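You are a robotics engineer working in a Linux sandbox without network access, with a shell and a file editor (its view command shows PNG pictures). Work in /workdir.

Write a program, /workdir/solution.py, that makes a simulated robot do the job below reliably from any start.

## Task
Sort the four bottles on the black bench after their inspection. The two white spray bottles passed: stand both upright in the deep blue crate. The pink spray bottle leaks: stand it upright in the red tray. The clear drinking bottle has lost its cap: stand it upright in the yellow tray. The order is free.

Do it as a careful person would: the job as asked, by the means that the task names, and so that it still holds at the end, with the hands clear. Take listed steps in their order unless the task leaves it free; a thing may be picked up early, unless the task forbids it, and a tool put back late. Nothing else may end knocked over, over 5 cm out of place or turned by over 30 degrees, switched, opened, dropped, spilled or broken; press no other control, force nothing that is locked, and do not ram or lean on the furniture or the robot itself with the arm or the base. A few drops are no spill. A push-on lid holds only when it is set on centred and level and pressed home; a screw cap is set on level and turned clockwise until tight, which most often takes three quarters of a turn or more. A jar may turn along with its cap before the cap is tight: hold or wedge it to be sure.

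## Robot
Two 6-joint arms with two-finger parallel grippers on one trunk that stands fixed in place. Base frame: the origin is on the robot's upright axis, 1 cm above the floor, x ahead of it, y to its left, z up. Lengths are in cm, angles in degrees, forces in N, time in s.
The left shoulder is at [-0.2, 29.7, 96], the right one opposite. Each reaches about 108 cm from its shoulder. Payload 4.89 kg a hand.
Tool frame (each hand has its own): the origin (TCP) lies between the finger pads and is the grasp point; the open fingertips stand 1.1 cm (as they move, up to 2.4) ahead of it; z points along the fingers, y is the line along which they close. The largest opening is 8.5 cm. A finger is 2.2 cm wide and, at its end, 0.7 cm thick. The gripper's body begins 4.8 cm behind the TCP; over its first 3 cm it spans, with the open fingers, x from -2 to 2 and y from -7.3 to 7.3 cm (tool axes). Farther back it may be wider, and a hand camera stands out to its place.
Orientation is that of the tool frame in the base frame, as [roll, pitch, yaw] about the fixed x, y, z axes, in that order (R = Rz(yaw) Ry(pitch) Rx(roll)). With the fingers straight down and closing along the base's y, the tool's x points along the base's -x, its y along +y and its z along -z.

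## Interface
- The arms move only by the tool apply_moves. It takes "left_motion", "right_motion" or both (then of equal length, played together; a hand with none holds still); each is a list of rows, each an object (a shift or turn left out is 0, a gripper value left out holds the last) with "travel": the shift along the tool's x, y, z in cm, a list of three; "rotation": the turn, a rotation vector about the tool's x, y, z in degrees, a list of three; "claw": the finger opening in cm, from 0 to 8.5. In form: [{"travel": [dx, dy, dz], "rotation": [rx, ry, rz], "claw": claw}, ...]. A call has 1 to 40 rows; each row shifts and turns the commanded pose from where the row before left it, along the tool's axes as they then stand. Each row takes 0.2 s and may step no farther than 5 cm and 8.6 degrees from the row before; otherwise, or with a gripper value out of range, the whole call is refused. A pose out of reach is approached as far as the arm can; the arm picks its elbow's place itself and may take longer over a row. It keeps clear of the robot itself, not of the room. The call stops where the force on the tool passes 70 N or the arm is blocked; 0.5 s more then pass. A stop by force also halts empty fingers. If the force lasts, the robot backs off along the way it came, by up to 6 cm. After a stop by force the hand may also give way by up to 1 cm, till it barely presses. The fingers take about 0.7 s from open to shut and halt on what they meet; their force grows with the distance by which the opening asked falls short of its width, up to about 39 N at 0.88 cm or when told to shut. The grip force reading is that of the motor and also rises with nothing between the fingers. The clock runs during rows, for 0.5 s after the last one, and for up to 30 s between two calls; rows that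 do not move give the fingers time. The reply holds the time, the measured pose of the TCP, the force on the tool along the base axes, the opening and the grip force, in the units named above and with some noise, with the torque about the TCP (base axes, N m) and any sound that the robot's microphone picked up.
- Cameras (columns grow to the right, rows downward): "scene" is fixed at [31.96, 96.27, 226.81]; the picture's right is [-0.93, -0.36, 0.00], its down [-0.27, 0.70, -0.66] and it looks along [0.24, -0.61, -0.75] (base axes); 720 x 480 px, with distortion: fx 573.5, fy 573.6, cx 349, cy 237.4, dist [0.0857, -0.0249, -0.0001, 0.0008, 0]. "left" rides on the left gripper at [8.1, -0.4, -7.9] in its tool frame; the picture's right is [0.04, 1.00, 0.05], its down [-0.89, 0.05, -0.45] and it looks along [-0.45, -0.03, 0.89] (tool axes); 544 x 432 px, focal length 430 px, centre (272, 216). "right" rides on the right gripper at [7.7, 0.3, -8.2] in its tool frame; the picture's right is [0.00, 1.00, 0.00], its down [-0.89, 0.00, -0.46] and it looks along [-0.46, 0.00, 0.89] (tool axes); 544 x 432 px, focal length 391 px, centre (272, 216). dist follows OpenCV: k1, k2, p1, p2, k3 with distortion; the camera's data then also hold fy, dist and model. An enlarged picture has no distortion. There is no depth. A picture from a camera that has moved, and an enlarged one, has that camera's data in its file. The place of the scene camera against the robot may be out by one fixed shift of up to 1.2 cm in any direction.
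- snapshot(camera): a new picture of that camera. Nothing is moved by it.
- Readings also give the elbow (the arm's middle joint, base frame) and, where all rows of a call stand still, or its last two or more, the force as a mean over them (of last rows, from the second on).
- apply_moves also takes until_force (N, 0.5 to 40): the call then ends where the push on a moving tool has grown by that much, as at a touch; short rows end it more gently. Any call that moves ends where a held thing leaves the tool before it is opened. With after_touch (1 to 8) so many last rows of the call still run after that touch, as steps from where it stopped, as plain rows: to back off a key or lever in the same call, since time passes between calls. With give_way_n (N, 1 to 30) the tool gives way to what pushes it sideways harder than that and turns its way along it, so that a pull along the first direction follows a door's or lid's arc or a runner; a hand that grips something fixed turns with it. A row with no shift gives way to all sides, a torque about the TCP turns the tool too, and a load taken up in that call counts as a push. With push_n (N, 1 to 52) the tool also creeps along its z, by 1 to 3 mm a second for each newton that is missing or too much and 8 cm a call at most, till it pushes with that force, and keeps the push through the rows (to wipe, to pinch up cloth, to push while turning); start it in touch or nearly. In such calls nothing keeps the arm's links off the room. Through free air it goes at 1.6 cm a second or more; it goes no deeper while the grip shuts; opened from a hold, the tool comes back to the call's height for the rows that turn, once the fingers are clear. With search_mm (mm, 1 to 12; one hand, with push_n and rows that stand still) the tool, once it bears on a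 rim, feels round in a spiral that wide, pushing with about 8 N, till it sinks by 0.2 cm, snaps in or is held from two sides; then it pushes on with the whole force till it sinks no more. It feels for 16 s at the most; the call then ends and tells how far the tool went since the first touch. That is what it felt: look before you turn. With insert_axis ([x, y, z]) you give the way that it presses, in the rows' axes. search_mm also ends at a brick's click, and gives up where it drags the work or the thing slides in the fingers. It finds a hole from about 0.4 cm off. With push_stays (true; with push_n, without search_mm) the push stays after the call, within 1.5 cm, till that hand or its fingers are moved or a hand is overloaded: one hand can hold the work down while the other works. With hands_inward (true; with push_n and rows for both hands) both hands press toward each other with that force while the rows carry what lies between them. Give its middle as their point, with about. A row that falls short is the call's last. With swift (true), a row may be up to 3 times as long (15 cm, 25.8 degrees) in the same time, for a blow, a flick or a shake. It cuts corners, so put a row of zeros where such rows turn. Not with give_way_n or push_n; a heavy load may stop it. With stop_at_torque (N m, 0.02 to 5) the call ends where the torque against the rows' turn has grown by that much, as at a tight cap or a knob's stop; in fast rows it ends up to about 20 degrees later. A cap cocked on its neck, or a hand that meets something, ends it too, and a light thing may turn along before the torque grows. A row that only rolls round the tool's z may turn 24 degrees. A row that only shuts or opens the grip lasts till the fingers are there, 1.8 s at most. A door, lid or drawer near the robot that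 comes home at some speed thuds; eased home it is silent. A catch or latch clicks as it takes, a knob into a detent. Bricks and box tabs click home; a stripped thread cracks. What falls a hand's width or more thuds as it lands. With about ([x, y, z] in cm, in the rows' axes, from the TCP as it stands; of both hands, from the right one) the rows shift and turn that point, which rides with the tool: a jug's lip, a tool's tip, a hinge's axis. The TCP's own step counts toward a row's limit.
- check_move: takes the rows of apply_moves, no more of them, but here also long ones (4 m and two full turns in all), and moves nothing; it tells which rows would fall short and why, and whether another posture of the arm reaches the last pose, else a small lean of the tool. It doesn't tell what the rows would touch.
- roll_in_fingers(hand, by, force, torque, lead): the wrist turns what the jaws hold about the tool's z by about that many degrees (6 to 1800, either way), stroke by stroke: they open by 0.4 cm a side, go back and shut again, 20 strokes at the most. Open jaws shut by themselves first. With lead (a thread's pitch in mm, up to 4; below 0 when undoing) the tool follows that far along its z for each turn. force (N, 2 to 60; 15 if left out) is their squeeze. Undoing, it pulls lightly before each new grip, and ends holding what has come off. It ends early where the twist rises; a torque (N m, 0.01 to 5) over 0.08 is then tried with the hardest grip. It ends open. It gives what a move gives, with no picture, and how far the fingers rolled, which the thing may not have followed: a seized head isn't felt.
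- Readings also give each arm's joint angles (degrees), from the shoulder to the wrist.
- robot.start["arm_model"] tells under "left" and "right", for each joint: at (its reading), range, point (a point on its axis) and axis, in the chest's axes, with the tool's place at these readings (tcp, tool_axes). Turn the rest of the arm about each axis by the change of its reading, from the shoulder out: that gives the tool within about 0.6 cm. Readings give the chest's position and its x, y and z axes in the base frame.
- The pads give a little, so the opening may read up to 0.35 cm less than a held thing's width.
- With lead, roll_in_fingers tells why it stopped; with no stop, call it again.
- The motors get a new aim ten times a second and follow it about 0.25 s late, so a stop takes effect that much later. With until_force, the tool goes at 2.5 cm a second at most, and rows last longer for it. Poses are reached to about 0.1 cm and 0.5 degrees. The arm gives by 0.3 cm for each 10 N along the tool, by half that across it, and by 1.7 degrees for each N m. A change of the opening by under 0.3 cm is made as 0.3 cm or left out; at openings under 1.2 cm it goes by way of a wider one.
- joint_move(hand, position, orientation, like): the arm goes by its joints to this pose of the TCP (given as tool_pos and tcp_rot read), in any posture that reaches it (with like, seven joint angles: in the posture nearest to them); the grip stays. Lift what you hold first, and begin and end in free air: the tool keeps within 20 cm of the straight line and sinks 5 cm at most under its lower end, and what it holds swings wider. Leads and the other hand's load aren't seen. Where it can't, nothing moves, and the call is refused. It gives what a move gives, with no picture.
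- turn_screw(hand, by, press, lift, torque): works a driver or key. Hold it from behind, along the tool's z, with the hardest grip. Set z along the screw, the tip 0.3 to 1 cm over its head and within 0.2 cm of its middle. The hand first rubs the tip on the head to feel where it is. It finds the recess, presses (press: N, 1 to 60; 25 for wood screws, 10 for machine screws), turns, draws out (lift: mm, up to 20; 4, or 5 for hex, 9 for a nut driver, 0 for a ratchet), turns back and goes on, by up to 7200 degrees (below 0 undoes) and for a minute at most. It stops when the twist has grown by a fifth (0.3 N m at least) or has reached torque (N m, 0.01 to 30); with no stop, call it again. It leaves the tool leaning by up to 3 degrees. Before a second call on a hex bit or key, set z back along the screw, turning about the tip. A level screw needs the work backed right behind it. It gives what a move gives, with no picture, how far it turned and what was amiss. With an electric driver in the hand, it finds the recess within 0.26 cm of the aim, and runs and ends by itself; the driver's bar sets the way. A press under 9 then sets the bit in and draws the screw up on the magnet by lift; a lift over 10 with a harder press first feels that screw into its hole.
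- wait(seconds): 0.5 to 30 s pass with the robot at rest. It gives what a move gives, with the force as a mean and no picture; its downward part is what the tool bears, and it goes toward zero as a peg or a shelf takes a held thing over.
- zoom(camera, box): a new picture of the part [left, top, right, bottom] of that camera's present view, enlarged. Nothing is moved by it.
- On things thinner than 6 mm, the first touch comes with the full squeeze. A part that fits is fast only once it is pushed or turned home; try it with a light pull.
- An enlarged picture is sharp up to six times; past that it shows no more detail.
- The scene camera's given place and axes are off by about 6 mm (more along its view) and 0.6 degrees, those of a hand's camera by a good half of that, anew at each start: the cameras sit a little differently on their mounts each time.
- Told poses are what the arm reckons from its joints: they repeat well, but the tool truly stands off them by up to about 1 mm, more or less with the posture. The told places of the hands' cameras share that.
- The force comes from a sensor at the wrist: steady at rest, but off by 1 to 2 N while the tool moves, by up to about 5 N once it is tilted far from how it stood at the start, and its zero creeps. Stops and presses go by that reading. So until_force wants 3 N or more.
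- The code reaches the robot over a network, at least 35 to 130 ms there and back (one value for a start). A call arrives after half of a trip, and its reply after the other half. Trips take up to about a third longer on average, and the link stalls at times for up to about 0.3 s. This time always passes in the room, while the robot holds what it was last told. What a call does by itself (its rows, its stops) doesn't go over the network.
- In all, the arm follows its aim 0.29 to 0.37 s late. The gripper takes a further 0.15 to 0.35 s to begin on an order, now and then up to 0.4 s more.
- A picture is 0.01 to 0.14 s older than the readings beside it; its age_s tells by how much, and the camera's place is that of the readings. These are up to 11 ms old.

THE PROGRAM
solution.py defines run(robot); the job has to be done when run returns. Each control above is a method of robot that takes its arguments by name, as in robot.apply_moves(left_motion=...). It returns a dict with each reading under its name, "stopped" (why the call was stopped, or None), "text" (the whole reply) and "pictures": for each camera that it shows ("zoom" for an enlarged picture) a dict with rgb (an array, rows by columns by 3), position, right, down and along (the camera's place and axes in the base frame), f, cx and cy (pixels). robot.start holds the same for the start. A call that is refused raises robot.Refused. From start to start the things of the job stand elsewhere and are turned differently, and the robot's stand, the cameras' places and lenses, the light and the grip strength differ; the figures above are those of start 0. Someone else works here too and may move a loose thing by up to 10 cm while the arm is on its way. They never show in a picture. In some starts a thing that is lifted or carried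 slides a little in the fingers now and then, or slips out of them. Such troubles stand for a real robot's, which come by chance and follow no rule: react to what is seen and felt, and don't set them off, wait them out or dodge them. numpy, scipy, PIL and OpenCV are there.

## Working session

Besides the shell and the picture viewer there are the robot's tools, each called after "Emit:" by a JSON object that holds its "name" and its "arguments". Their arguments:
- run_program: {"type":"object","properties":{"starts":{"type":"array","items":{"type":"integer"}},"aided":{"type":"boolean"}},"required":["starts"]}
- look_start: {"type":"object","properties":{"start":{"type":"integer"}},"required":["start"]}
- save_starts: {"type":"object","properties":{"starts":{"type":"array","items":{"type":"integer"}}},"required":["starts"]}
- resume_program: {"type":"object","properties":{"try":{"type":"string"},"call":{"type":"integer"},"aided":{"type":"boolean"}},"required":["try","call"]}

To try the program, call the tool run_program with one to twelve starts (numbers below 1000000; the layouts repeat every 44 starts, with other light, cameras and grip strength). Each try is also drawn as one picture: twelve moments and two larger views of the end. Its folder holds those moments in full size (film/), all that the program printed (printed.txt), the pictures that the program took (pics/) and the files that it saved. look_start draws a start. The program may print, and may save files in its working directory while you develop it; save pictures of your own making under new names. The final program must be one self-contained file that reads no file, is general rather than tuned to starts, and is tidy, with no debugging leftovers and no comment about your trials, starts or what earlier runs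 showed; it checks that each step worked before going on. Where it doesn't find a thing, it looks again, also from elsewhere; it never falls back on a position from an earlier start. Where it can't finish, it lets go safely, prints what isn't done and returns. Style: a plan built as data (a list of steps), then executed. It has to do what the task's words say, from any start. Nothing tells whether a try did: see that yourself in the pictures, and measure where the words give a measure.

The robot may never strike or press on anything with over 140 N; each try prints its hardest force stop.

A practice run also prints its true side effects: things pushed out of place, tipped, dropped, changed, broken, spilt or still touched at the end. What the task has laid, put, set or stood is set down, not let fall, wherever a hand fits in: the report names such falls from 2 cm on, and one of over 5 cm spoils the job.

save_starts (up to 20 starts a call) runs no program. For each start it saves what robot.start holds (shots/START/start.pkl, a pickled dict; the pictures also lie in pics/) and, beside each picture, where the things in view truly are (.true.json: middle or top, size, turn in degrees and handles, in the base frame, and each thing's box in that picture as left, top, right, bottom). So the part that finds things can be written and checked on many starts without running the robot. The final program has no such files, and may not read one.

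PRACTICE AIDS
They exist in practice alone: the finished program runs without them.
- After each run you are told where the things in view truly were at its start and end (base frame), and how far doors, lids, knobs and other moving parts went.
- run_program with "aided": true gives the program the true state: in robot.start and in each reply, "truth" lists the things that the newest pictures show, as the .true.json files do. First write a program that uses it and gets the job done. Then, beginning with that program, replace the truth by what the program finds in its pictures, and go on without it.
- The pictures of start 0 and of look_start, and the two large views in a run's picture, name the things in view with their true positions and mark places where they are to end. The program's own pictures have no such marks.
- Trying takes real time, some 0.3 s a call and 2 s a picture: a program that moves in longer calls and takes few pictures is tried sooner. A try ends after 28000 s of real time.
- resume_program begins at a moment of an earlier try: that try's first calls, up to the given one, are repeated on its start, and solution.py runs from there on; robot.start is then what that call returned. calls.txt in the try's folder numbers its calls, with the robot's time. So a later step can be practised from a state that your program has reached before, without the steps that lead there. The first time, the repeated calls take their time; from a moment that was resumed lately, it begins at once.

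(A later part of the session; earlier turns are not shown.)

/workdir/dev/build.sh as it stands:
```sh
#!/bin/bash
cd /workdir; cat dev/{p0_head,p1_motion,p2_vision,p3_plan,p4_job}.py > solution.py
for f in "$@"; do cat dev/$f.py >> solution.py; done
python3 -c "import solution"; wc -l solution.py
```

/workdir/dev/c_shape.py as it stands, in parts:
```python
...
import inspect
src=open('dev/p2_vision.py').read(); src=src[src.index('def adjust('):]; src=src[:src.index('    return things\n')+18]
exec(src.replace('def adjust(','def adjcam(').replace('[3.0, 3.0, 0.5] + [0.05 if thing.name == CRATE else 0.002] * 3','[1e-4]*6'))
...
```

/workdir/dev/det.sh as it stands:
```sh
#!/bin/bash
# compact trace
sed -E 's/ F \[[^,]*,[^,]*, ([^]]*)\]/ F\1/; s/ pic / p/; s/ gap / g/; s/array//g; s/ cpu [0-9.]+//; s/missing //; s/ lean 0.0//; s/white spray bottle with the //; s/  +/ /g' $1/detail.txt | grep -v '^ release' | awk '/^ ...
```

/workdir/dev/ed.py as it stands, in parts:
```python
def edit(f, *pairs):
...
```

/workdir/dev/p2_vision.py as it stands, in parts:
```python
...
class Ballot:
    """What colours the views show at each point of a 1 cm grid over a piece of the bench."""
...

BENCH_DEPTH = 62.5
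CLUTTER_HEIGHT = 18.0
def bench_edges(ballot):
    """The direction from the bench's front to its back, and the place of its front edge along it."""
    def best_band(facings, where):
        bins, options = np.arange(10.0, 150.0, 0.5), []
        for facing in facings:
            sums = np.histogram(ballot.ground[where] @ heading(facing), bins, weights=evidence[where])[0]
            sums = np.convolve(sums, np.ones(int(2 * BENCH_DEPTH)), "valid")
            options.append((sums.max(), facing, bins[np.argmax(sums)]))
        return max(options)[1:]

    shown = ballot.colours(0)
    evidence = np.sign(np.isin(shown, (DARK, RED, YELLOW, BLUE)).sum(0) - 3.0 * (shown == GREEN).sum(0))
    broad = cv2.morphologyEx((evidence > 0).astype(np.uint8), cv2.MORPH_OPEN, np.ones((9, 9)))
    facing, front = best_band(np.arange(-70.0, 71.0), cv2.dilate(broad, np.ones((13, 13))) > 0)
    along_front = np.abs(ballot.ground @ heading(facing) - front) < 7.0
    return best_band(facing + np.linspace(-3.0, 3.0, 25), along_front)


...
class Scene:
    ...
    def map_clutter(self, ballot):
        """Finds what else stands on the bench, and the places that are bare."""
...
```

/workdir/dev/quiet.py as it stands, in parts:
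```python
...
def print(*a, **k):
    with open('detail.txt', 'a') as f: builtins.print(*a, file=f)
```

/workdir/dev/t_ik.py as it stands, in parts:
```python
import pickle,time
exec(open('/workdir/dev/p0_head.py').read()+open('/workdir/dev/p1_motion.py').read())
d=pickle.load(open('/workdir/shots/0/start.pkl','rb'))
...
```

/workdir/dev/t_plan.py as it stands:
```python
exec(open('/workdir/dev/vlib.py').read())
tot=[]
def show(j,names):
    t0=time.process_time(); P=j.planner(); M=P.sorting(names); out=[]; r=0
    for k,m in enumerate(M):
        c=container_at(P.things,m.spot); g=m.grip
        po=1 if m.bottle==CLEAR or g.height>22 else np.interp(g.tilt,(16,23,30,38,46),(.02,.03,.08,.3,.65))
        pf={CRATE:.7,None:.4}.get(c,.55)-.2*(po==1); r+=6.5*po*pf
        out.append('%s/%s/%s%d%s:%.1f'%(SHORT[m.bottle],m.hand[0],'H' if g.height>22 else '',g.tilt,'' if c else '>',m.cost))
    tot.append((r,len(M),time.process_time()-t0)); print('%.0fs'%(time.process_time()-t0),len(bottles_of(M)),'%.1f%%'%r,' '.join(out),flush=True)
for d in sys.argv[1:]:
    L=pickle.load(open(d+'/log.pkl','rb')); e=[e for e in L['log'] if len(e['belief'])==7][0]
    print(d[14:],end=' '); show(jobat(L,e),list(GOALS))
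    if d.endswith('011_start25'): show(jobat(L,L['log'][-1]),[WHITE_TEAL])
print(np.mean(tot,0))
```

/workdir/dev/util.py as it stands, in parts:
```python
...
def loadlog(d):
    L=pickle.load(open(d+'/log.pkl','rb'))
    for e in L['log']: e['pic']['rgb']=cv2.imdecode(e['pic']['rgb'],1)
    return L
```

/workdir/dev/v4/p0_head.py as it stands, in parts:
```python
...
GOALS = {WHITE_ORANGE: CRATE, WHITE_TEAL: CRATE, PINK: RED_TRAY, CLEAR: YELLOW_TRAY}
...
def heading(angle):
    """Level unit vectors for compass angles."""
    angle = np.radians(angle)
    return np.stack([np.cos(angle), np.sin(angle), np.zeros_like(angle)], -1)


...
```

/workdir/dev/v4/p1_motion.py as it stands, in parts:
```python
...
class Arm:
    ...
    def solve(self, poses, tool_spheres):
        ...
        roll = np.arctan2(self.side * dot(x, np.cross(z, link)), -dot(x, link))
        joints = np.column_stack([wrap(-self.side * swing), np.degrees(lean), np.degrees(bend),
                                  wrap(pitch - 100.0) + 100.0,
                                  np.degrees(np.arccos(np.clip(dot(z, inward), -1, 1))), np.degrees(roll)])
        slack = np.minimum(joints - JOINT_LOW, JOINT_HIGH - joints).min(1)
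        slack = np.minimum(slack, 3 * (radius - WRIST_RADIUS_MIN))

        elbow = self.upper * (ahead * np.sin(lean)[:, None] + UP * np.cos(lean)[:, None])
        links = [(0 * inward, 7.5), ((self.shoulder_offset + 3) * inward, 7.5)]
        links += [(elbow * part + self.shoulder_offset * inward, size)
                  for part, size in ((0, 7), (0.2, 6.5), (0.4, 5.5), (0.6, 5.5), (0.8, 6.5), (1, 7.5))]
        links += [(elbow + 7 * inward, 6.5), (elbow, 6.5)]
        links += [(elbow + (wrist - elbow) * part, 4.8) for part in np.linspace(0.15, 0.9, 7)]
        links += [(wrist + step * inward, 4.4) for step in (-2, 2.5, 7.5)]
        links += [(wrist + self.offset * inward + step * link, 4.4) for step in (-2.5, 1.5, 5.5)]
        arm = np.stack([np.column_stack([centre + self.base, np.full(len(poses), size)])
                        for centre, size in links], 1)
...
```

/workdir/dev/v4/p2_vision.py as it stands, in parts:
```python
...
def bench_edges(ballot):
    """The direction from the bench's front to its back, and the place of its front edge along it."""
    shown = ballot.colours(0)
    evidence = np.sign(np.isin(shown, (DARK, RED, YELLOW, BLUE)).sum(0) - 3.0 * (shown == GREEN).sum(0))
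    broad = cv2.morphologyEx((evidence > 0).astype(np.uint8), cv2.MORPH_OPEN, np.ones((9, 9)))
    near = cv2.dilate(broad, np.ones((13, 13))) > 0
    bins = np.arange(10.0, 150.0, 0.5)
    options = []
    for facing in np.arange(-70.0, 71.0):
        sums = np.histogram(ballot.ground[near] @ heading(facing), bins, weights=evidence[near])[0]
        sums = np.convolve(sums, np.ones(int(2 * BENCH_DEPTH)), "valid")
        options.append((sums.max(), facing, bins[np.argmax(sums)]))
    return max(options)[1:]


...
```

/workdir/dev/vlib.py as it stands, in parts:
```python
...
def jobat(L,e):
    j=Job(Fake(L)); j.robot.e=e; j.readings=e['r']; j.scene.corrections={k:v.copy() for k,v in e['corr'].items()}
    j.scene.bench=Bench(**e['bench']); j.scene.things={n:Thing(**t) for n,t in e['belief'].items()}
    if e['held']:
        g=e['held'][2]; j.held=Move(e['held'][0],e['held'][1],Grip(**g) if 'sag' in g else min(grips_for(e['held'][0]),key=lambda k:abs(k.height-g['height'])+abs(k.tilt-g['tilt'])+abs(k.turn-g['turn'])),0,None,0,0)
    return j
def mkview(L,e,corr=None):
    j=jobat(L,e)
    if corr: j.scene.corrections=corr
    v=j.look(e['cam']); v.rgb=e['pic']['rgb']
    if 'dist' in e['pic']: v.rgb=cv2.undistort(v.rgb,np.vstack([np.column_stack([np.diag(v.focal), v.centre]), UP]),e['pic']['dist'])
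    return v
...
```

```bash
cd /workdir; cat > /tmp/e.py <<'E'
exec(open('/workdir/dev/ed.py').read())
edit('p2_vision.py',
'''    facing, front = best_band(np.arange(-70.0, 71.0), cv2.dilate(broad, np.ones((13, 13))) > 0)
    along_front = np.abs(ballot.ground @ heading(facing) - front) < 7.0
''','''    near = cv2.dilate(broad, np.ones((13, 13))) > 0
    facing, front = best_band(np.arange(-70.0, 71.0), near)
    along_front = near & (np.abs(ballot.ground @ heading(facing) - front) < 7.0)
''')
E
python3 /tmp/e.py; python3 dev/t_edge.py runs/019_start57 runs/022_start95 runs/028_start7 runs/019_start51 runs/011_start13 runs/029_* runs/025_* runs/022_* runs/019_* | sort -u
```

```text
011_start13 old 48.0 D 17.3 new 48.75 D 17.0 depth 63.5 {-90: -0.0, -60: -0.0, -40: -0.0}
019_start44 old 2.0 D 34.0 new 2.00 D 33.5 depth 63.5 {-60: 0.4, -40: 0.4}
019_start51 old 46.0 D 18.1 new 46.75 D 17.3 depth 63.5 {-20: -0.3}
019_start53 old 2.0 D 31.0 new 1.50 D 31.4 depth 63.0 {-60: -0.1, -40: 0.2, -20: -0.1}
019_start55 old -4.0 D 36.9 new -4.25 D 37.1 depth 63.5 {}
019_start56 old -4.0 D 39.9 new -3.75 D 39.2 depth 63.5 {-40: -2.8, -20: -2.6, 0: -3.0}
019_start57 old 48.0 D 17.3 new 48.50 D 17.1 depth 63.5 {-90: 0.4, -40: 0.4, 0: -2.1, 20: -0.3}
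019_start58 old 5.0 D 33.9 new 4.75 D 33.5 depth 63.5 {-60: -0.9, 20: -0.3}
019_start59 old 1.0 D 34.8 new 1.25 D 34.6 depth 63.5 {-90: -0.0, -60: -0.1, -20: -0.0, 0: -0.4}
019_start60 old -4.0 D 37.9 new -3.75 D 37.7 depth 64.0 {-20: -1.3, 0: -0.3}
019_start62 old -3.0 D 35.2 new -2.75 D 35.0 depth 63.5 {-90: -0.1, -60: 0.1, 20: -0.0}
019_start63 old 1.0 D 31.8 new 1.25 D 32.1 depth 63.5 {-90: -0.2, -60: 0.2}
019_start69 old -4.0 D 35.5 new -4.25 D 35.6 depth 63.5 {-60: -0.3, 0: -0.6}
022_start22 old 5.0 D 31.9 new 4.50 D 31.7 depth 63.5 {-60: 0.1, -20: 0.4}
022_start65 old 2.0 D 34.0 new 1.50 D 34.4 depth 63.0 {-90: -2.9, -60: 0.4}
022_start68 old 5.0 D 28.4 new 5.00 D 28.9 depth 63.0 {}
022_start89 old -1.0 D 33.7 new -1.00 D 32.2 depth 64.0 {-60: 0.1, -40: 0.5}
022_start90 old 5.0 D 30.3 new 5.50 D 29.5 depth 63.5 {-20: -0.3}
022_start91 old -7.0 D 39.2 new -6.75 D 39.0 depth 63.5 {-40: 0.1, -20: 0.3}
022_start92 old 2.0 D 31.5 new 2.50 D 31.7 depth 63.5 {-60: -0.0, -40: -0.0, 0: -4.8}
022_start93 old 6.0 D 33.6 new 6.75 D 32.1 depth 63.0 {-60: 0.5, -40: 0.3, -20: 0.2, 0: 0.2}
022_start94 old -5.0 D 39.2 new -4.50 D 38.3 depth 63.5 {-40: -0.1, 0: -0.3}
022_start95 old 46.0 D 19.1 new 47.00 D 17.2 depth 63.5 {-40: 0.1}
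022_start96 old 4.0 D 33.6 new 3.50 D 33.4 depth 63.5 {-20: -0.2, 0: -0.3}
022_start97 old 1.0 D 32.2 new 1.50 D 31.4 depth 63.0 {-90: -0.1, -60: -0.0, -40: -0.0, -20: -0.2, 0: -0.1}
025_start105 old -5.0 D 39.2 new -4.50 D 38.3 depth 64.0 {-20: 0.1}
025_start65 old 2.0 D 34.0 new 1.50 D 34.4 depth 63.5 {-90: -2.9, -60: 0.3}
025_start68 old 5.0 D 28.4 new 5.00 D 28.9 depth 63.0 {}
025_start89 old -1.0 D 33.7 new -1.00 D 32.2 depth 63.5 {-60: 0.1, -40: 0.4}
025_start91 old -7.0 D 39.2 new -6.75 D 39.0 depth 63.5 {-40: 0.1, -20: 0.4}
025_start97 old 1.0 D 32.2 new 1.25 D 31.6 depth 63.0 {-90: 0.1, -60: 0.1, -40: -0.0, -20: -0.3, 0: -0.5}
025_start98 old -4.0 D 35.4 new -4.25 D 35.6 depth 63.5 {-60: -0.2, -40: -0.2, -20: -0.3, 20: -0.6}
025_start99 old -4.0 D 36.9 new -4.25 D 37.1 depth 63.5 {-60: -0.4, -20: -0.0, 0: -0.4}
028_start7 old 46.0 D 18.6 new 47.00 D 17.2 depth 63.5 {-60: -0.1, -40: -0.0, -20: -0.3}
029_start101 old 47.0 D 18.7 new 48.25 D 17.2 depth 63.5 {-60: -0.0, -40: 0.1, 20: -0.8}
029_start106 old -3.0 D 35.2 new -3.00 D 35.2 depth 63.5 {-90: -0.1, -60: -0.1, 20: -0.1}
029_start107 old 0.0 D 32.5 new 1.25 D 32.6 depth 62.5 {-90: -0.0, -60: -0.3}
029_start108 old 1.0 D 35.3 new 1.50 D 34.4 depth 63.5 {-90: 0.2, -60: 0.1, -20: 0.2}
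029_start109 old 1.0 D 34.8 new 1.25 D 34.6 depth 63.5 {}
029_start110 old 5.0 D 32.9 new 4.50 D 32.2 depth 63.5 {-90: 0.2, -60: -0.0, -20: -0.0}
029_start111 old 3.0 D 33.8 new 3.00 D 33.8 depth 63.5 {-40: 0.3, -20: 0.3}
029_start112 old 5.0 D 29.4 new 5.00 D 28.9 depth 63.0 {-90: -0.0, -40: -0.2}
029_start113 old -4.0 D 34.9 new -4.25 D 35.6 depth 63.0 {-90: -0.6, -60: -0.3, -40: -0.2}
029_start114 old -3.0 D 36.2 new -3.00 D 36.2 depth 63.0 {-60: 0.1, -40: 0.2, -20: 0.4, 0: -0.0, 20: 0.3}
029_start115 old -2.0 D 37.9 new -2.50 D 38.8 depth 63.0 {-90: -0.1, -60: -0.0, -20: -0.2}
029_start116 old 1.0 D 30.8 new 1.25 D 30.1 depth 63.5 {-40: -0.2}
```

```bash
cd /workdir; cat > /tmp/e.py <<'E'
exec(open('/workdir/dev/ed.py').read())
edit('p2_vision.py','BENCH_DEPTH = 62.5','BENCH_DEPTH = 63.0')
edit('p1_motion.py','((self.shoulder_offset + 3) * inward, 7.5)]','((self.shoulder_offset + 3) * inward, 8.0)]')
E
python3 /tmp/e.py; cat > /tmp/p.py <<'E'
src=open('/workdir/dev/t_plan.py').read().split('for d in sys.argv')[0]
exec(src)
for d in sys.argv[1:]:
    L=loadlog(d); e=[e for e in L['log'] if len(e['belief'])==7][0]
    j=jobat(L,e); b=j.scene.bench
    views=[mkview(L,x,j.scene.corrections) for x in L['log'][:22] if x['tag'] in('view_from','view_scene')]
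    B=Ballot(views,np.array([65.0,15.0,b.height]),(60,115))
    b.facing,b.front=bench_edges(B); j.scene.map_clutter(B)
    print(d[14:],len(b.clutter),len(b.bare),end=' '); show(j,list(GOALS))
E
python3 /tmp/p.py runs/019_start57 runs/022_start95 runs/028_start7 runs/019_start51 runs/011_start13 runs/029_start101; cat runs/029_start111/printed.txt; dev/det.sh runs/029_start111
```

```text
57 11 120 66s 4 3.1% w-or/l/30:6.3 clear/l/45:16.0 w-tl/l/30:10.4 pink/l/16>:1.8 pink/r/16:4.3
95 9 86 20s 4 3.8% w-tl/l/30:5.5 clear/l/55:14.9 pink/l/37>:4.1 pink/l/30:7.1 w-or/l/23:5.7
7 9 80 19s 4 3.8% w-tl/l/30:5.5 clear/l/55:14.9 pink/l/37>:5.6 pink/l/30:6.5 w-or/l/23:7.4
51 13 77 20s 4 3.8% w-tl/l/30:5.5 clear/l/55:14.9 pink/l/37>:4.1 pink/l/30:7.2 w-or/l/23:6.7
13 13 120 71s 4 3.1% w-or/l/30:6.0 clear/l/45:15.9 w-tl/l/30:10.5 pink/l/16>:1.8 pink/r/16:4.4
101 15 112 23s 4 3.1% w-or/l/30:5.9 pink/l/23:6.1 clear/l/45:15.8 w-tl/l/30:8.0
Setback in step 'confirm': the white spray bottle with the teal collar is not where it should be
All four bottles stand where they belong.

plan () 0.0 ['pink', 'w-or', 'w-tl', 'clear', 'crate', 'red', 'yel'] []
survey () 66.8 [] []
plan () 66.8 [] []
pink right h19.1 turn90 tilt30 az 32>-15 [ 99. -51. 98.] cost 5.4|approach 105 p25|grip g3.07 F-0.7 h -0.1 |lift g3.29 F-9.2 h 7.4 |carry g3.29 F-7.7 h 12.9 |set_down g3.29 F-4.9 h 2.7 | straighten 129.4 p30 g3.29 F-5.2 h 2.7 t26|confirm 139 p32
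w-or right h19.1 turn90 tilt16 az -17>-15 [ 70. -30. 98.] cost 1.1|approach 146 p35|grip g3.03 F0.8 h 0.0 |lift g3.03 F-8.2 h 7.5 |carry g3.03 F-7.7 h 7.5 |set_down g3.03 F-5.3 h 0.0 | straighten 161.4 p38 g3.03 F-5.3 h 0.0 t16|confirm 171 p40
w-or left h19.1 turn90 tilt30 az -15>-45 [90. 28. 98.] cost 6.1|approach 184 p43|grip g3.07 F0.6 h -0.0 |lift g3.07 F-7.8 h 7.5 |carry g3.07 F-7.4 h 25.6 |set_down g3.03 F-5.3 h 0.5 | straighten 217.4 p48 g3.03 F-5.8 h 0.4 t27|confirm 227 p50
w-tl right h19.1 turn90 tilt30 az 80>-15 [ 70. -30. 98.] cost 1.9|approach 238 p53|grip g3.07 F-2.4 h -0.0 |lift g3.07 F-11.2 h 7.4 |carry g3.03 F-7.4 h 7.6 |set_down g3.03 F-5.9 h 0.4 | straighten 262.8 p58 g3.03 F-3.5 h 0.3 t23|confirm 273 p60
w-tl left h19.1 turn90 tilt30 az -15>-60 [76. 27. 98.] cost 5.3|approach 284 p63|grip g3.07 F0.8 h -0.0 |lift g3.07 F-7.9 h 7.4 |carry g3.03 F-8.0 h 25.5 |set_down g3.03 F-6.7 h 0.6 | straighten 317.1 p68 g3.03 F-6.6 h 0.5 t26|confirm 327 p70
plan () 327.2 ['w-tl'] []
search ('teal collar',) 346.6 [] [('w-tl', ([75.8, 27.2, 98. ]), 0, -175)]
plan () 346.6 [] []
clear right h19.8 turn0 tilt45 az 15>45 [66. 8. 98.] cost 14.7|approach 355 p77|grip g2.74 F2.0 h 0.1 |lift g2.74 F-5.7 h 4.5 |carry g2.66 F-6.5 h 10.1 |set_down g2.66 F-3.1 h 0.6 |confirm 384 p80
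plan () 384.6 [] []
plan () 408.0 [] []
```

```bash
cd /workdir; dev/build.sh hook; wc -l solution.py
```

```text
1924 solution.py
1924 solution.py
```

Emit:
{"name": "run_program", "arguments": {"starts": [101,139,145,183,189,117,118,119,120,121,132,133]}}

```text
start 101: the program ran to its end; ended at 315 s after 142 calls; force stops 0; side effects: none; picture: runs/030_start101/film.png
truly, at the start (base frame, cm): spray bottle middle [45.9, 36.0, 110.6], turned -67.0 degrees; parts tray middle [39.7, 54.4, 99.9], turned 58.0 degrees; spray bottle middle [81.3, 38.1, 110.6], turned 27.0 degrees; grey tote middle [43.4, 95.9, 105.9], turned 123.0 degrees; spray bottle middle [63.2, 39.0, 110.6], turned -109.0 degrees; water bottle middle [75.8, 82.0, 107.8], turned 72.0 degrees; parts tray middle [97.7, 29.9, 99.9], turned 25.0 degrees; spray bottle trigger middle [44.4, 39.3, 119.6], turned to -0.0 degrees (shut 0.0, open 20.0); third spray bottle trigger middle [64.4, 42.5, 119.6], turned to -0.0 degrees (shut 0.0, open 20.0)
truly, at the end (base frame, cm): spray bottle middle [40.5, 56.3, 111.0], turned -41.0 degrees; parts tray middle [39.7, 54.4, 99.9], turned 58.0 degrees; spray bottle middle [37.8, 105.7, 111.0], turned -149.0 degrees; grey tote middle [42.8, 95.4, 105.9], turned 123.0 degrees; spray bottle middle [53.4, 93.6, 111.0], turned -67.0 degrees; water bottle middle [97.6, 29.6, 108.2], turned 12.0 degrees; parts tray middle [97.7, 29.9, 99.9], turned 25.0 degrees; spray bottle trigger middle [37.8, 58.7, 120.0], turned to -0.0 degrees (shut 0.0, open 20.0)
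truly, parts that move: spray bottle trigger turns from 0 (shut) to 20 (open) degrees: -0 at the start, -0 to -0 on the way, -0 at the end; third spray bottle trigger turns from 0 (shut) to 20 (open) degrees: -0 at the start, -0 to -0 on the way, -0 at the end; second spray bottle trigger turns from 0 (shut) to 20 (open) degrees: -0 at the start, -0 to -0 on the way, -0 at the end
All four bottles stand where they belong.

start 139: the program ran to its end; ended at 341 s after 160 calls; force stops 0; side effects: none; picture: runs/030_start139/film.png
truly, at the start (base frame, cm): spray bottle middle [79.2, 44.4, 111.9], turned 140.0 degrees; parts tray middle [105.0, 51.8, 101.2], turned -151.0 degrees; spray bottle middle [83.4, 9.4, 111.9], turned -93.0 degrees; grey tote middle [47.6, 68.1, 107.3], turned 56.0 degrees; spray bottle middle [67.6, 25.2, 111.9], turned 20.0 degrees; water bottle middle [86.6, 70.2, 109.1], turned -101.0 degrees; parts tray middle [61.1, 40.3, 101.2], turned -142.0 degrees; third spray bottle trigger middle [64.2, 24.0, 120.9], turned to -0.0 degrees (shut 0.0, open 20.0)
truly, at the end (base frame, cm): spray bottle middle [102.2, 51.0, 112.3], turned 96.0 degrees; parts tray middle [105.0, 51.8, 101.2], turned -151.0 degrees; spray bottle middle [47.3, 55.5, 112.3], turned -167.0 degrees; grey tote middle [47.6, 68.1, 107.3], turned 56.0 degrees; spray bottle middle [56.5, 69.5, 112.3], turned 90.0 degrees; water bottle middle [62.9, 41.0, 109.5], turned -78.0 degrees; parts tray middle [61.1, 40.3, 101.2], turned -142.0 degrees; second spray bottle trigger middle [50.9, 56.4, 121.3], turned to -0.0 degrees (shut 0.0, open 20.0); third spray bottle trigger middle [56.5, 65.8, 121.3], turned to -0.0 degrees (shut 0.0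, open 20.0)
truly, parts that move: third spray bottle trigger turns from 0 (shut) to 20 (open) degrees: -0 at the start, -0 to -0 on the way, -0 at the end; spray bottle trigger turns from 0 (shut) to 20 (open) degrees: -0 at the start, -0 to -0 on the way, -0 at the end; second spray bottle trigger turns from 0 (shut) to 20 (open) degrees: -0 at the start, -0 to -0 on the way, -0 at the end
All four bottles stand where they belong.

start 145: the program ran to its end; ended at 299 s after 132 calls; force stops 0; side effects: none; picture: runs/030_start145/film.png
truly, at the start (base frame, cm): spray bottle middle [45.9, 36.0, 110.6], turned -67.0 degrees; parts tray middle [39.7, 54.4, 99.9], turned 58.0 degrees; spray bottle middle [81.3, 38.1, 110.6], turned 27.0 degrees; grey tote middle [43.4, 95.9, 105.9], turned 123.0 degrees; spray bottle middle [63.2, 39.0, 110.6], turned -109.0 degrees; water bottle middle [75.8, 82.0, 107.8], turned 72.0 degrees; parts tray middle [97.7, 29.9, 99.9], turned 25.0 degrees; spray bottle trigger middle [44.4, 39.3, 119.6], turned to -0.0 degrees (shut 0.0, open 20.0); third spray bottle trigger middle [64.4, 42.5, 119.6], turned to -0.0 degrees (shut 0.0, open 20.0)
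truly, at the end (base frame, cm): spray bottle middle [40.4, 56.7, 111.0], turned -37.0 degrees; parts tray middle [39.7, 54.4, 99.9], turned 58.0 degrees; spray bottle middle [37.3, 106.0, 111.0], turned -151.0 degrees; grey tote middle [43.4, 95.9, 105.9], turned 123.0 degrees; spray bottle middle [53.1, 93.8, 111.0], turned -61.0 degrees; water bottle middle [97.4, 29.7, 108.2], turned 13.0 degrees; parts tray middle [97.7, 29.9, 99.9], turned 25.0 degrees
truly, parts that move: spray bottle trigger turns from 0 (shut) to 20 (open) degrees: -0 at the start, -0 to -0 on the way, -0 at the end; third spray bottle trigger turns from 0 (shut) to 20 (open) degrees: -0 at the start, -0 to -0 on the way, -0 at the end; second spray bottle trigger turns from 0 (shut) to 20 (open) degrees: -0 at the start, -0 to -0 on the way, -0 at the end
All four bottles stand where they belong.

start 183: the program ran to its end; ended at 379 s after 172 calls; force stops 0; side effects: none; picture: runs/030_start183/film.png
truly, at the start (base frame, cm): spray bottle middle [79.2, 44.4, 111.9], turned 140.0 degrees; parts tray middle [105.0, 51.8, 101.2], turned -151.0 degrees; spray bottle middle [83.4, 9.4, 111.9], turned -93.0 degrees; grey tote middle [47.6, 68.1, 107.3], turned 56.0 degrees; spray bottle middle [67.6, 25.2, 111.9], turned 20.0 degrees; water bottle middle [86.6, 70.2, 109.1], turned -101.0 degrees; parts tray middle [61.1, 40.3, 101.2], turned -142.0 degrees; third spray bottle trigger middle [64.2, 24.0, 120.9], turned to -0.0 degrees (shut 0.0, open 20.0)
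truly, at the end (base frame, cm): spray bottle middle [103.4, 50.6, 112.3], turned 106.0 degrees; parts tray middle [105.0, 51.8, 101.2], turned -151.0 degrees; spray bottle middle [47.3, 55.7, 112.3], turned -173.0 degrees; grey tote middle [47.6, 68.1, 107.3], turned 56.0 degrees; spray bottle middle [56.2, 69.9, 112.3], turned 86.0 degrees; water bottle middle [62.7, 41.6, 109.5], turned -78.0 degrees; parts tray middle [61.1, 40.3, 101.2], turned -142.0 degrees; second spray bottle trigger middle [51.0, 56.2, 121.3], turned to -0.0 degrees (shut 0.0, open 20.0); third spray bottle trigger middle [56.0, 66.3, 121.3], turned to -0.0 degrees (shut 0.0, open 20.0)
truly, parts that move: third spray bottle trigger turns from 0 (shut) to 20 (open) degrees: -0 at the start, -0 to -0 on the way, -0 at the end; spray bottle trigger turns from 0 (shut) to 20 (open) degrees: -0 at the start, -0 to -0 on the way, -0 at the end; second spray bottle trigger turns from 0 (shut) to 20 (open) degrees: -0 at the start, -0 to -0 on the way, -0 at the end
Setback in step 'approach': the white spray bottle with the teal collar is not where it should be
All four bottles stand where they belong.

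start 189: the program ran to its end; ended at 313 s after 140 calls; force stops 0; side effects: none; picture: runs/030_start189/film.png
truly, at the start (base frame, cm): spray bottle middle [45.9, 36.0, 110.6], turned -67.0 degrees; parts tray middle [39.8, 54.3, 99.9], turned 58.0 degrees; spray bottle middle [81.4, 38.1, 110.6], turned 27.0 degrees; grey tote middle [43.4, 95.9, 105.9], turned 123.0 degrees; spray bottle middle [63.2, 39.0, 110.6], turned -109.0 degrees; water bottle middle [75.8, 82.0, 107.8], turned 72.0 degrees; parts tray middle [97.7, 29.8, 99.9], turned 25.0 degrees; spray bottle trigger middle [44.4, 39.3, 119.6], turned to -0.0 degrees (shut 0.0, open 20.0); third spray bottle trigger middle [64.4, 42.5, 119.6], turned to -0.0 degrees (shut 0.0, open 20.0)
truly, at the end (base frame, cm): spray bottle middle [40.5, 56.7, 111.0], turned -38.0 degrees; parts tray middle [39.8, 54.3, 99.9], turned 58.0 degrees; spray bottle middle [38.0, 104.0, 111.0], turned -146.0 degrees; grey tote middle [43.4, 95.9, 105.9], turned 123.0 degrees; spray bottle middle [53.1, 93.5, 111.0], turned -55.0 degrees; water bottle middle [96.9, 29.8, 108.2], turned 6.0 degrees; parts tray middle [97.7, 29.9, 99.9], turned 25.0 degrees; spray bottle trigger middle [37.6, 59.0, 120.0], turned to -0.0 degrees (shut 0.0, open 20.0)
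truly, parts that move: spray bottle trigger turns from 0 (shut) to 20 (open) degrees: -0 at the start, -0 to -0 on the way, -0 at the end; third spray bottle trigger turns from 0 (shut) to 20 (open) degrees: -0 at the start, -0 to -0 on the way, -0 at the end; second spray bottle trigger turns from 0 (shut) to 20 (open) degrees: -0 at the start, -0 to -0 on the way, -0 at the end
All four bottles stand where they belong.

start 117: the program ran to its end; ended at 374 s after 163 calls; force stops 0; side effects: none; picture: runs/030_start117/film.png
truly, at the start (base frame, cm): spray bottle middle [55.8, -21.9, 111.5], turned 2.0 degrees; parts tray middle [85.8, -58.5, 100.7], turned 130.0 degrees; spray bottle middle [60.3, -10.2, 111.5], turned -17.0 degrees; grey tote middle [75.3, 43.9, 107.4], turned 2.0 degrees; spray bottle middle [52.8, -38.9, 111.5], turned -15.0 degrees; water bottle middle [102.5, -12.1, 108.6], turned 125.0 degrees; parts tray middle [88.4, 7.1, 100.7], turned -3.0 degrees; spray bottle trigger middle [52.2, -22.0, 120.5], turned to -0.0 degrees (shut 0.0, open 20.0); second spray bottle trigger middle [56.8, -9.1, 120.5], turned to -0.0 degrees (shut 0.0, open 20.0); third spray bottle trigger middle [49.3, -37.9, 120.5], turned to -0.0 degrees (shut 0.0, open 20.0)
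truly, at the end (base frame, cm): spray bottle middle [84.6, -57.2, 111.9], turned 150.0 degrees; parts tray middle [85.8, -58.5, 100.7], turned 130.0 degrees; spray bottle middle [81.6, 37.8, 111.9], turned 44.0 degrees; grey tote middle [75.3, 43.9, 107.4], turned 2.0 degrees; spray bottle middle [68.8, 37.3, 111.9], turned 30.0 degrees; water bottle middle [90.3, 6.8, 109.0], turned 140.0 degrees; parts tray middle [88.4, 7.1, 100.7], turned -3.0 degrees; third spray bottle trigger middle [65.6, 35.5, 120.9], turned to -0.0 degrees (shut 0.0, open 20.0)
truly, parts that move: spray bottle trigger turns from 0 (shut) to 20 (open) degrees: -0 at the start, -0 to -0 on the way, -0 at the end; second spray bottle trigger turns from 0 (shut) to 20 (open) degrees: -0 at the start, -0 to -0 on the way, -0 at the end; third spray bottle trigger turns from 0 (shut) to 20 (open) degrees: -0 at the start, -0 to -0 on the way, -0 at the end
All four bottles stand where they belong.

start 118: the program ran to its end; ended at 422 s after 195 calls; force stops 0; side effects: none; picture: runs/030_start118/film.png
truly, at the start (base frame, cm): spray bottle middle [64.4, -9.0, 110.7], turned -14.0 degrees; parts tray middle [65.2, -23.8, 100.0], turned -9.0 degrees; spray bottle middle [57.3, -41.5, 110.7], turned 174.0 degrees; grey tote middle [88.7, 26.0, 106.1], turned 72.0 degrees; spray bottle middle [48.1, -30.0, 110.7], turned 89.0 degrees; water bottle middle [96.6, -21.4, 107.9], turned 148.0 degrees; parts tray middle [48.4, 19.3, 100.0], turned -114.0 degrees; third spray bottle trigger middle [48.0, -33.7, 119.7], turned to -0.0 degrees (shut 0.0, open 20.0); spray bottle trigger middle [60.8, -8.1, 119.7], turned to -0.0 degrees (shut 0.0, open 20.0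); second spray bottle trigger middle [60.9, -41.8, 119.7], turned to -0.0 degrees (shut 0.0, open 20.0)
truly, at the end (base frame, cm): spray bottle middle [64.9, -23.7, 111.1], turned -13.0 degrees; parts tray middle [65.2, -23.8, 100.0], turned -9.0 degrees; spray bottle middle [88.3, 26.0, 111.1], turned 112.0 degrees; grey tote middle [88.7, 26.0, 106.1], turned 72.0 degrees; spray bottle middle [92.6, 37.8, 111.1], turned 125.0 degrees; water bottle middle [49.4, 21.2, 108.3], turned -167.0 degrees; parts tray middle [48.4, 19.3, 100.0], turned -114.0 degrees; tool holder middle [46.1, -57.1, 105.1], turned -78.0 degrees
truly, parts that move: third spray bottle trigger turns from 0 (shut) to 20 (open) degrees: -0 at the start, -0 to -0 on the way, -0 at the end; spray bottle trigger turns from 0 (shut) to 20 (open) degrees: -0 at the start, -0 to -0 on the way, -0 at the end; second spray bottle trigger turns from 0 (shut) to 20 (open) degrees: -0 at the start, -0 to -0 on the way, -0 at the end
All four bottles stand where they belong.

start 119: the program ran to its end; ended at 363 s after 169 calls; force stops 0; side effects: none; picture: runs/030_start119/film.png
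truly, at the start (base frame, cm): spray bottle middle [64.1, -30.4, 111.3], turned 169.0 degrees; parts tray middle [75.4, -54.2, 100.5], turned -125.0 degrees; spray bottle middle [49.5, -46.1, 111.3], turned -77.0 degrees; grey tote middle [86.3, 22.5, 107.4], turned 5.0 degrees; spray bottle middle [46.8, -32.3, 111.3], turned -160.0 degrees; water bottle middle [75.2, -9.6, 108.4], turned -50.0 degrees; parts tray middle [51.5, -5.7, 100.5], turned -24.0 degrees; third spray bottle trigger middle [50.3, -31.1, 120.3], turned to -0.0 degrees (shut 0.0, open 20.0); second spray bottle trigger middle [48.7, -42.5, 120.3], turned to -0.0 degrees (shut 0.0, open 20.0); spray bottle trigger middle [67.7, -31.1, 120.3], turned to -0.0 degrees (shut 0.0, open 20.0)
truly, at the end (base frame, cm): spray bottle middle [75.0, -54.1, 111.7], turned 41.0 degrees; parts tray middle [75.4, -54.2, 100.5], turned -125.0 degrees; spray bottle middle [85.6, 29.6, 111.7], turned 88.0 degrees; grey tote middle [86.3, 22.5, 107.4], turned 5.0 degrees; spray bottle middle [79.6, 14.7, 111.7], turned -154.0 degrees; water bottle middle [49.6, -5.1, 108.8], turned -49.0 degrees; parts tray middle [51.5, -5.7, 100.5], turned -24.0 degrees; tool holder middle [42.1, -62.6, 105.4], turned -106.0 degrees
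truly, parts that move: third spray bottle trigger turns from 0 (shut) to 20 (open) degrees: -0 at the start, -0 to -0 on the way, -0 at the end; second spray bottle trigger turns from 0 (shut) to 20 (open) degrees: -0 at the start, -0 to -0 on the way, -0 at the end; spray bottle trigger turns from 0 (shut) to 20 (open) degrees: -0 at the start, -0 to -0 on the way, -0 at the end
All four bottles stand where they belong.

start 120: the program ran to its end; ended at 430 s after 200 calls; force stops 0; side effects: none; picture: runs/030_start120/film.png
truly, at the start (base frame, cm): spray bottle middle [73.3, -17.3, 112.0], turned 0.0 degrees; parts tray middle [94.1, -39.1, 101.3], turned -35.0 degrees; spray bottle middle [70.5, -35.6, 112.0], turned -55.0 degrees; grey tote middle [82.6, 31.7, 107.2], turned -6.0 degrees; spray bottle middle [51.4, -17.5, 112.0], turned -102.0 degrees; water bottle middle [91.6, -12.2, 109.2], turned -24.0 degrees; parts tray middle [63.1, 7.9, 101.3], turned -9.0 degrees; third spray bottle trigger middle [52.1, -13.9, 121.1], turned to -0.0 degrees (shut 0.0, open 20.0); spray bottle trigger middle [69.6, -17.3, 121.1], turned to -0.0 degrees (shut 0.0, open 20.0); second spray bottle trigger middle [68.4, -32.6, 121.1], turned to -0.0 degrees (shut 0.0, open 20.0)
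truly, at the end (base frame, cm): spray bottle middle [93.8, -38.8, 112.4], turned -45.0 degrees; parts tray middle [94.1, -39.1, 101.3], turned -35.0 degrees; spray bottle middle [73.6, 24.7, 112.4], turned 15.0 degrees; grey tote middle [82.6, 31.7, 107.2], turned -6.0 degrees; spray bottle middle [88.9, 23.1, 112.4], turned -147.0 degrees; water bottle middle [61.3, 8.1, 109.6], turned 4.0 degrees; parts tray middle [63.1, 7.9, 101.3], turned -9.0 degrees; tool holder middle [46.4, -55.7, 106.4], turned -144.0 degrees
truly, parts that move: third spray bottle trigger turns from 0 (shut) to 20 (open) degrees: -0 at the start, -0 to -0 on the way, -0 at the end; spray bottle trigger turns from 0 (shut) to 20 (open) degrees: -0 at the start, -0 to -0 on the way, -0 at the end; second spray bottle trigger turns from 0 (shut) to 20 (open) degrees: -0 at the start, -0 to -0 on the way, -0 at the end
Setback in step 'approach': the white spray bottle with the orange collar is not where it should be
Setback in step 'approach': the white spray bottle with the orange collar did not stay in place
Setback in step 'confirm': the white spray bottle with the orange collar is not where it should be
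All four bottles stand where they belong.

start 121: the program ran to its end; ended at 387 s after 178 calls; force stops 0; side effects: none; picture: runs/030_start121/film.png
truly, at the start (base frame, cm): spray bottle middle [64.6, -54.4, 112.4], turned -13.0 degrees; parts tray middle [80.0, -31.2, 101.7], turned 59.0 degrees; spray bottle middle [74.9, -8.3, 112.4], turned -62.0 degrees; grey tote middle [91.1, 32.4, 108.0], turned -175.0 degrees; spray bottle middle [51.8, -18.5, 112.4], turned -118.0 degrees; water bottle middle [92.5, 9.3, 109.6], turned -120.0 degrees; parts tray middle [56.1, 6.4, 101.7], turned -14.0 degrees; third spray bottle trigger middle [53.5, -15.3, 121.5], turned to -0.0 degrees (shut 0.0, open 20.0); second spray bottle trigger middle [73.2, -5.1, 121.5], turned to -0.0 degrees (shut 0.0, open 20.0)
truly, at the end (base frame, cm): spray bottle middle [80.1, -31.6, 112.8], turned 61.0 degrees; parts tray middle [80.0, -31.2, 101.7], turned 59.0 degrees; spray bottle middle [90.0, 39.2, 112.8], turned -60.0 degrees; grey tote middle [91.1, 32.4, 108.0], turned -175.0 degrees; spray bottle middle [85.0, 25.3, 112.8], turned -155.0 degrees; water bottle middle [57.4, 6.1, 110.0], turned -150.0 degrees; parts tray middle [56.1, 6.4, 101.7], turned -14.0 degrees; tool holder middle [50.8, -58.9, 106.8], turned -107.0 degrees
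truly, parts that move: third spray bottle trigger turns from 0 (shut) to 20 (open) degrees: -0 at the start, -0 to -0 on the way, -0 at the end; second spray bottle trigger turns from 0 (shut) to 20 (open) degrees: -0 at the start, -0 to -0 on the way, -0 at the end; spray bottle trigger turns from 0 (shut) to 20 (open) degrees: -0 at the start, -0 to -0 on the way, -0 at the end
All four bottles stand where they belong.

start 132: the program ran to its end; ended at 345 s after 156 calls; force stops 0; side effects: none; picture: runs/030_start132/film.png
truly, at the start (base frame, cm): spray bottle middle [77.3, -6.4, 110.5], turned -26.0 degrees; parts tray middle [95.3, -33.6, 99.8], turned 173.0 degrees; spray bottle middle [53.9, -0.6, 110.5], turned -136.0 degrees; grey tote middle [81.3, 38.1, 105.5], turned -11.0 degrees; spray bottle middle [76.2, -47.8, 110.5], turned -17.0 degrees; water bottle middle [90.8, -7.5, 107.7], turned 56.0 degrees; parts tray middle [50.9, 31.6, 99.8], turned 90.0 degrees; second spray bottle trigger middle [56.5, 2.0, 119.5], turned to -0.0 degrees (shut 0.0, open 20.0); spray bottle trigger middle [74.0, -4.8, 119.5], turned to -0.0 degrees (shut 0.0, open 20.0)
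truly, at the end (base frame, cm): spray bottle middle [95.3, -33.5, 110.9], turned -30.0 degrees; parts tray middle [95.3, -33.6, 99.8], turned 173.0 degrees; spray bottle middle [90.7, 30.5, 110.9], turned -151.0 degrees; grey tote middle [81.3, 38.1, 105.5], turned -11.0 degrees; spray bottle middle [74.5, 33.6, 110.9], turned -161.0 degrees; water bottle middle [50.9, 31.5, 108.1], turned 100.0 degrees; parts tray middle [50.9, 31.6, 99.8], turned 90.0 degrees
truly, parts that move: second spray bottle trigger turns from 0 (shut) to 20 (open) degrees: -0 at the start, -0 to -0 on the way, -0 at the end; spray bottle trigger turns from 0 (shut) to 20 (open) degrees: -0 at the start, -0 to -0 on the way, -0 at the end; third spray bottle trigger turns from 0 (shut) to 20 (open) degrees: -0 at the start, -0 to -0 on the way, -0 at the end
All four bottles stand where they belong.

start 133: the program ran to its end; ended at 360 s after 161 calls; force stops 0; side effects: none; picture: runs/030_start133/film.png
truly, at the start (base frame, cm): spray bottle middle [64.5, -7.2, 112.2], turned 49.0 degrees; parts tray middle [48.2, 24.4, 101.5], turned -87.0 degrees; spray bottle middle [43.8, -18.0, 112.2], turned -157.0 degrees; grey tote middle [82.4, 43.7, 108.1], turned 174.0 degrees; spray bottle middle [73.7, -30.2, 112.2], turned -58.0 degrees; water bottle middle [97.4, 5.8, 109.4], turned 168.0 degrees; parts tray middle [89.8, -26.4, 101.5], turned 82.0 degrees; second spray bottle trigger middle [47.2, -16.6, 121.2], turned to -0.0 degrees (shut 0.0, open 20.0); spray bottle trigger middle [62.1, -10.0, 121.2], turned to -0.0 degrees (shut 0.0, open 20.0); third spray bottle trigger middle [71.8, -27.1, 121.2], turned to -0.0 degrees (shut 0.0,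 open 20.0)
truly, at the end (base frame, cm): spray bottle middle [48.4, 24.2, 112.6], turned 104.0 degrees; parts tray middle [48.2, 24.4, 101.5], turned -87.0 degrees; spray bottle middle [87.6, 37.7, 112.6], turned -139.0 degrees; grey tote middle [82.4, 43.7, 108.1], turned 174.0 degrees; spray bottle middle [82.7, 48.5, 112.6], turned 119.0 degrees; water bottle middle [89.0, -28.2, 109.8], turned 108.0 degrees; parts tray middle [89.8, -26.4, 101.5], turned 82.0 degrees; tool holder middle [44.6, -58.1, 106.8], turned -114.0 degrees; spray bottle trigger middle [49.3, 20.7, 121.7], turned to -0.0 degrees (shut 0.0, open 20.0)
truly, parts that move: second spray bottle trigger turns from 0 (shut) to 20 (open) degrees: -0 at the start, -0 to -0 on the way, -0 at the end; spray bottle trigger turns from 0 (shut) to 20 (open) degrees: -0 at the start, -0 to -0 on the way, -0 at the end; third spray bottle trigger turns from 0 (shut) to 20 (open) degrees: -0 at the start, -0 to -0 on the way, -0 at the end
All four bottles stand where they belong.
```

```bash
cd /workdir; dev/det.sh runs/030_start101; dev/det.sh runs/030_start120; cat dev/alarms.py; python3 dev/alarms.py runs/030_start120 runs/030_start183
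```

```text
plan () 0.0 ['pink', 'w-or', 'w-tl', 'clear', 'crate', 'red', 'yel'] []
survey () 67.4 [] []
plan () 67.4 [] []
w-or left h19.1 turn90 tilt30 az -63>120 [ 37. 106. 98.] cost 5.9|approach 110 p25|grip g3.12 F-0.8 h -0.0 |lift g3.12 F-9.6 h 7.4 |carry g3.05 F-7.0 h 24.8 |set_down g3.05 F-4.4 h 0.9 | straighten 156.2 p30 g3.05 F-6.9 h 2.5 t23|confirm 166 p32
pink left h19.1 turn90 tilt23 az 23>60 [41. 56. 98.] cost 6.1|approach 178 p35|grip g3.07 F4.0 h -0.4 |lift g3.07 F-7.0 h 7.1 |carry g3.05 F-6.8 h 13.0 |set_down g3.0 F-2.3 h 0.6 | straighten 201.8 p40 g3.0 F-3.0 h 0.5 t19|confirm 211 p42
clear left h19.8 turn0 tilt45 az 30>-30 [97. 30. 98.] cost 15.8|approach 221 p45|grip g2.71 F0.5 h 0.1 |lift g2.71 F-4.9 h 4.6 |carry g2.71 F-6.0 h 10.1 |set_down g2.71 F-3.6 h 0.6 |confirm 250 p48
w-tl left h19.1 turn90 tilt30 az -19>30 [54. 94. 98.] cost 8.0|approach 259 p51|grip g3.07 F-0.3 h 0.0 |lift g3.07 F-8.9 h 7.5 |carry g3.07 F-7.4 h 24.4 |set_down g3.05 F-4.2 h 0.4 | straighten 287.1 p54 g3.05 F-4.2 h 0.4 t30|confirm 296 p56
plan () 296.8 [] []
plan () 314.8 [] []

plan () 0.0 ['pink', 'w-or', 'w-tl', 'clear', 'crate', 'red', 'yel'] []
survey () 68.8 [] []
plan () 68.8 [] []
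w-tl left h19.1 turn90 tilt23 az -11>-60 [89. 23. 99.] cost 4.9|approach 111 p25|grip g3.08 F-0.3 h -0.0 |lift g3.08 F-9.4 h 7.4 |carry g3.08 F-8.7 h 24.6 |set_down g3.08 F-6.9 h 0.5 | straighten 139.1 p28 g3.08 F-6.9 h 0.5 t23|confirm 148 p30
w-or right h19.1 turn90 tilt37 az 34>105 [ 50. -10. 99.] cost 3.7|approach 161 p33|grip g3.11 F-0.2 h -0.0 |lift g3.11 F-8.2 h 7.4 |carry g3.11 F-7.9 h 7.6 |set_down g3.11 F-6.6 h 0.0 | straighten 180.4 p36 g3.11 F-6.6 h 0.0 t37|confirm 190 p38
w-or left h19.1 turn90 tilt30 az -74>-30 [82. 32. 99.] cost 4.4|approach 200 p40
plan () 200.2 ['w-or'] []
search ('orange collar',) 220.7 [] [('w-or', ([ 49.9, -10.3, 98.7]), 0, 17)]
plan () 220.7 [] []
pink right h19.1 turn90 tilt30 az 89>45 [ 94. -39. 99.] cost 4.4|approach 233 p47|grip g3.11 F0.5 h -0.1 |lift g3.11 F-8.0 h 7.4 |carry g3.11 F-8.1 h 12.9 |set_down g3.11 F-6.6 h 0.3 | straighten 253.3 p50 g3.11 F-6.6 h 0.3 t30|confirm 263 p52
w-or left h19.1 turn90 tilt30 az -72>-30 [82. 32. 99.] cost 4.9|approach 276 p55
plan () 276.1 ['w-or'] []
search ('orange collar',) 296.4 [] [('w-or', ([ 49.9, -10.3, 98.7]), 0, -15)]
plan () 296.4 [] []
w-or left h19.1 turn90 tilt23 az -73>-75 [74. 25. 99.] cost 5.8|approach 311 p62|grip g3.08 F-0.2 h 0.0 |lift g3.08 F-8.6 h 7.5 |carry g3.08 F-8.6 h 24.6 |set_down g3.08 F-4.3 h 0.4 | straighten 339.5 p65 g3.08 F-4.3 h 0.4 t23|confirm 349 p67
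plan () 349.4 ['w-or'] []
search ('orange collar',) 368.1 [] [('w-or', ([73.9, 24.9, 99.1]), 0, -119)]
plan () 368.1 [] []
clear right h19.8 turn0 tilt45 az 15>45 [61. 8. 99.] cost 14.7|approach 377 p74|grip g2.83 F1.0 h 0.1 |lift g2.69 F-5.5 h 4.6 |carry g2.69 F-4.6 h 9.8 |set_down g2.69 F-2.8 h 0.8 |confirm 406 p77
plan () 406.0 [] []
plan () 429.4 [] []
exec(open('/workdir/dev/vlib.py').read())
ims=[]; n=0
for d in sys.argv[1:]:
    L=loadlog(d); G=L['log']
    for i,e in enumerate(G):
        if e['tag'] not in('approach','carry'): continue
        if e['cam']=='scene': V=[mkview(L,k) for k in G[i-1:i+1] if k['tag']==e['tag']]
        elif G[i-1]['cam']=='scene' and G[i-1]['tag']==e['tag']=='approach': V=[mkview(L,e)]
        else: continue
        S=jobat(L,e).scene
        tgt=e['held'][0] if e['held'] else min([k for k in GOALS if k in S.things],key=lambda k:norm(S.things[k].to_base([0,0,19])-backed(jobat(L,e).pose(V[0].camera),-8)[:3]))
        for name in list(S.things):
            if name==tgt: continue
            n+=1
            if S.has_moved(name,V):
                t=S.things[name]; a=likeness(t,V,S.things,1.0); la=likeness.last
                _,r=S.best_fit([replace(t,foot=np.zeros(3))],S.ballot_at(t,V,13),2); b=likeness(r,V,S.things,0.5)
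                print(d[5:],i,e['tag'],len(V),SHORT[name],'%.2f'%a,la,'rival %.2f'%b,likeness.last,r.foot-t.foot)
                ims.append(draw(V[0],S.things,only=name,text='%s %d %s'%(d[5:],i,SHORT[name])))
print(n)
if ims: mont(ims[:9],3,'dev/v.png',0.7)
204
```

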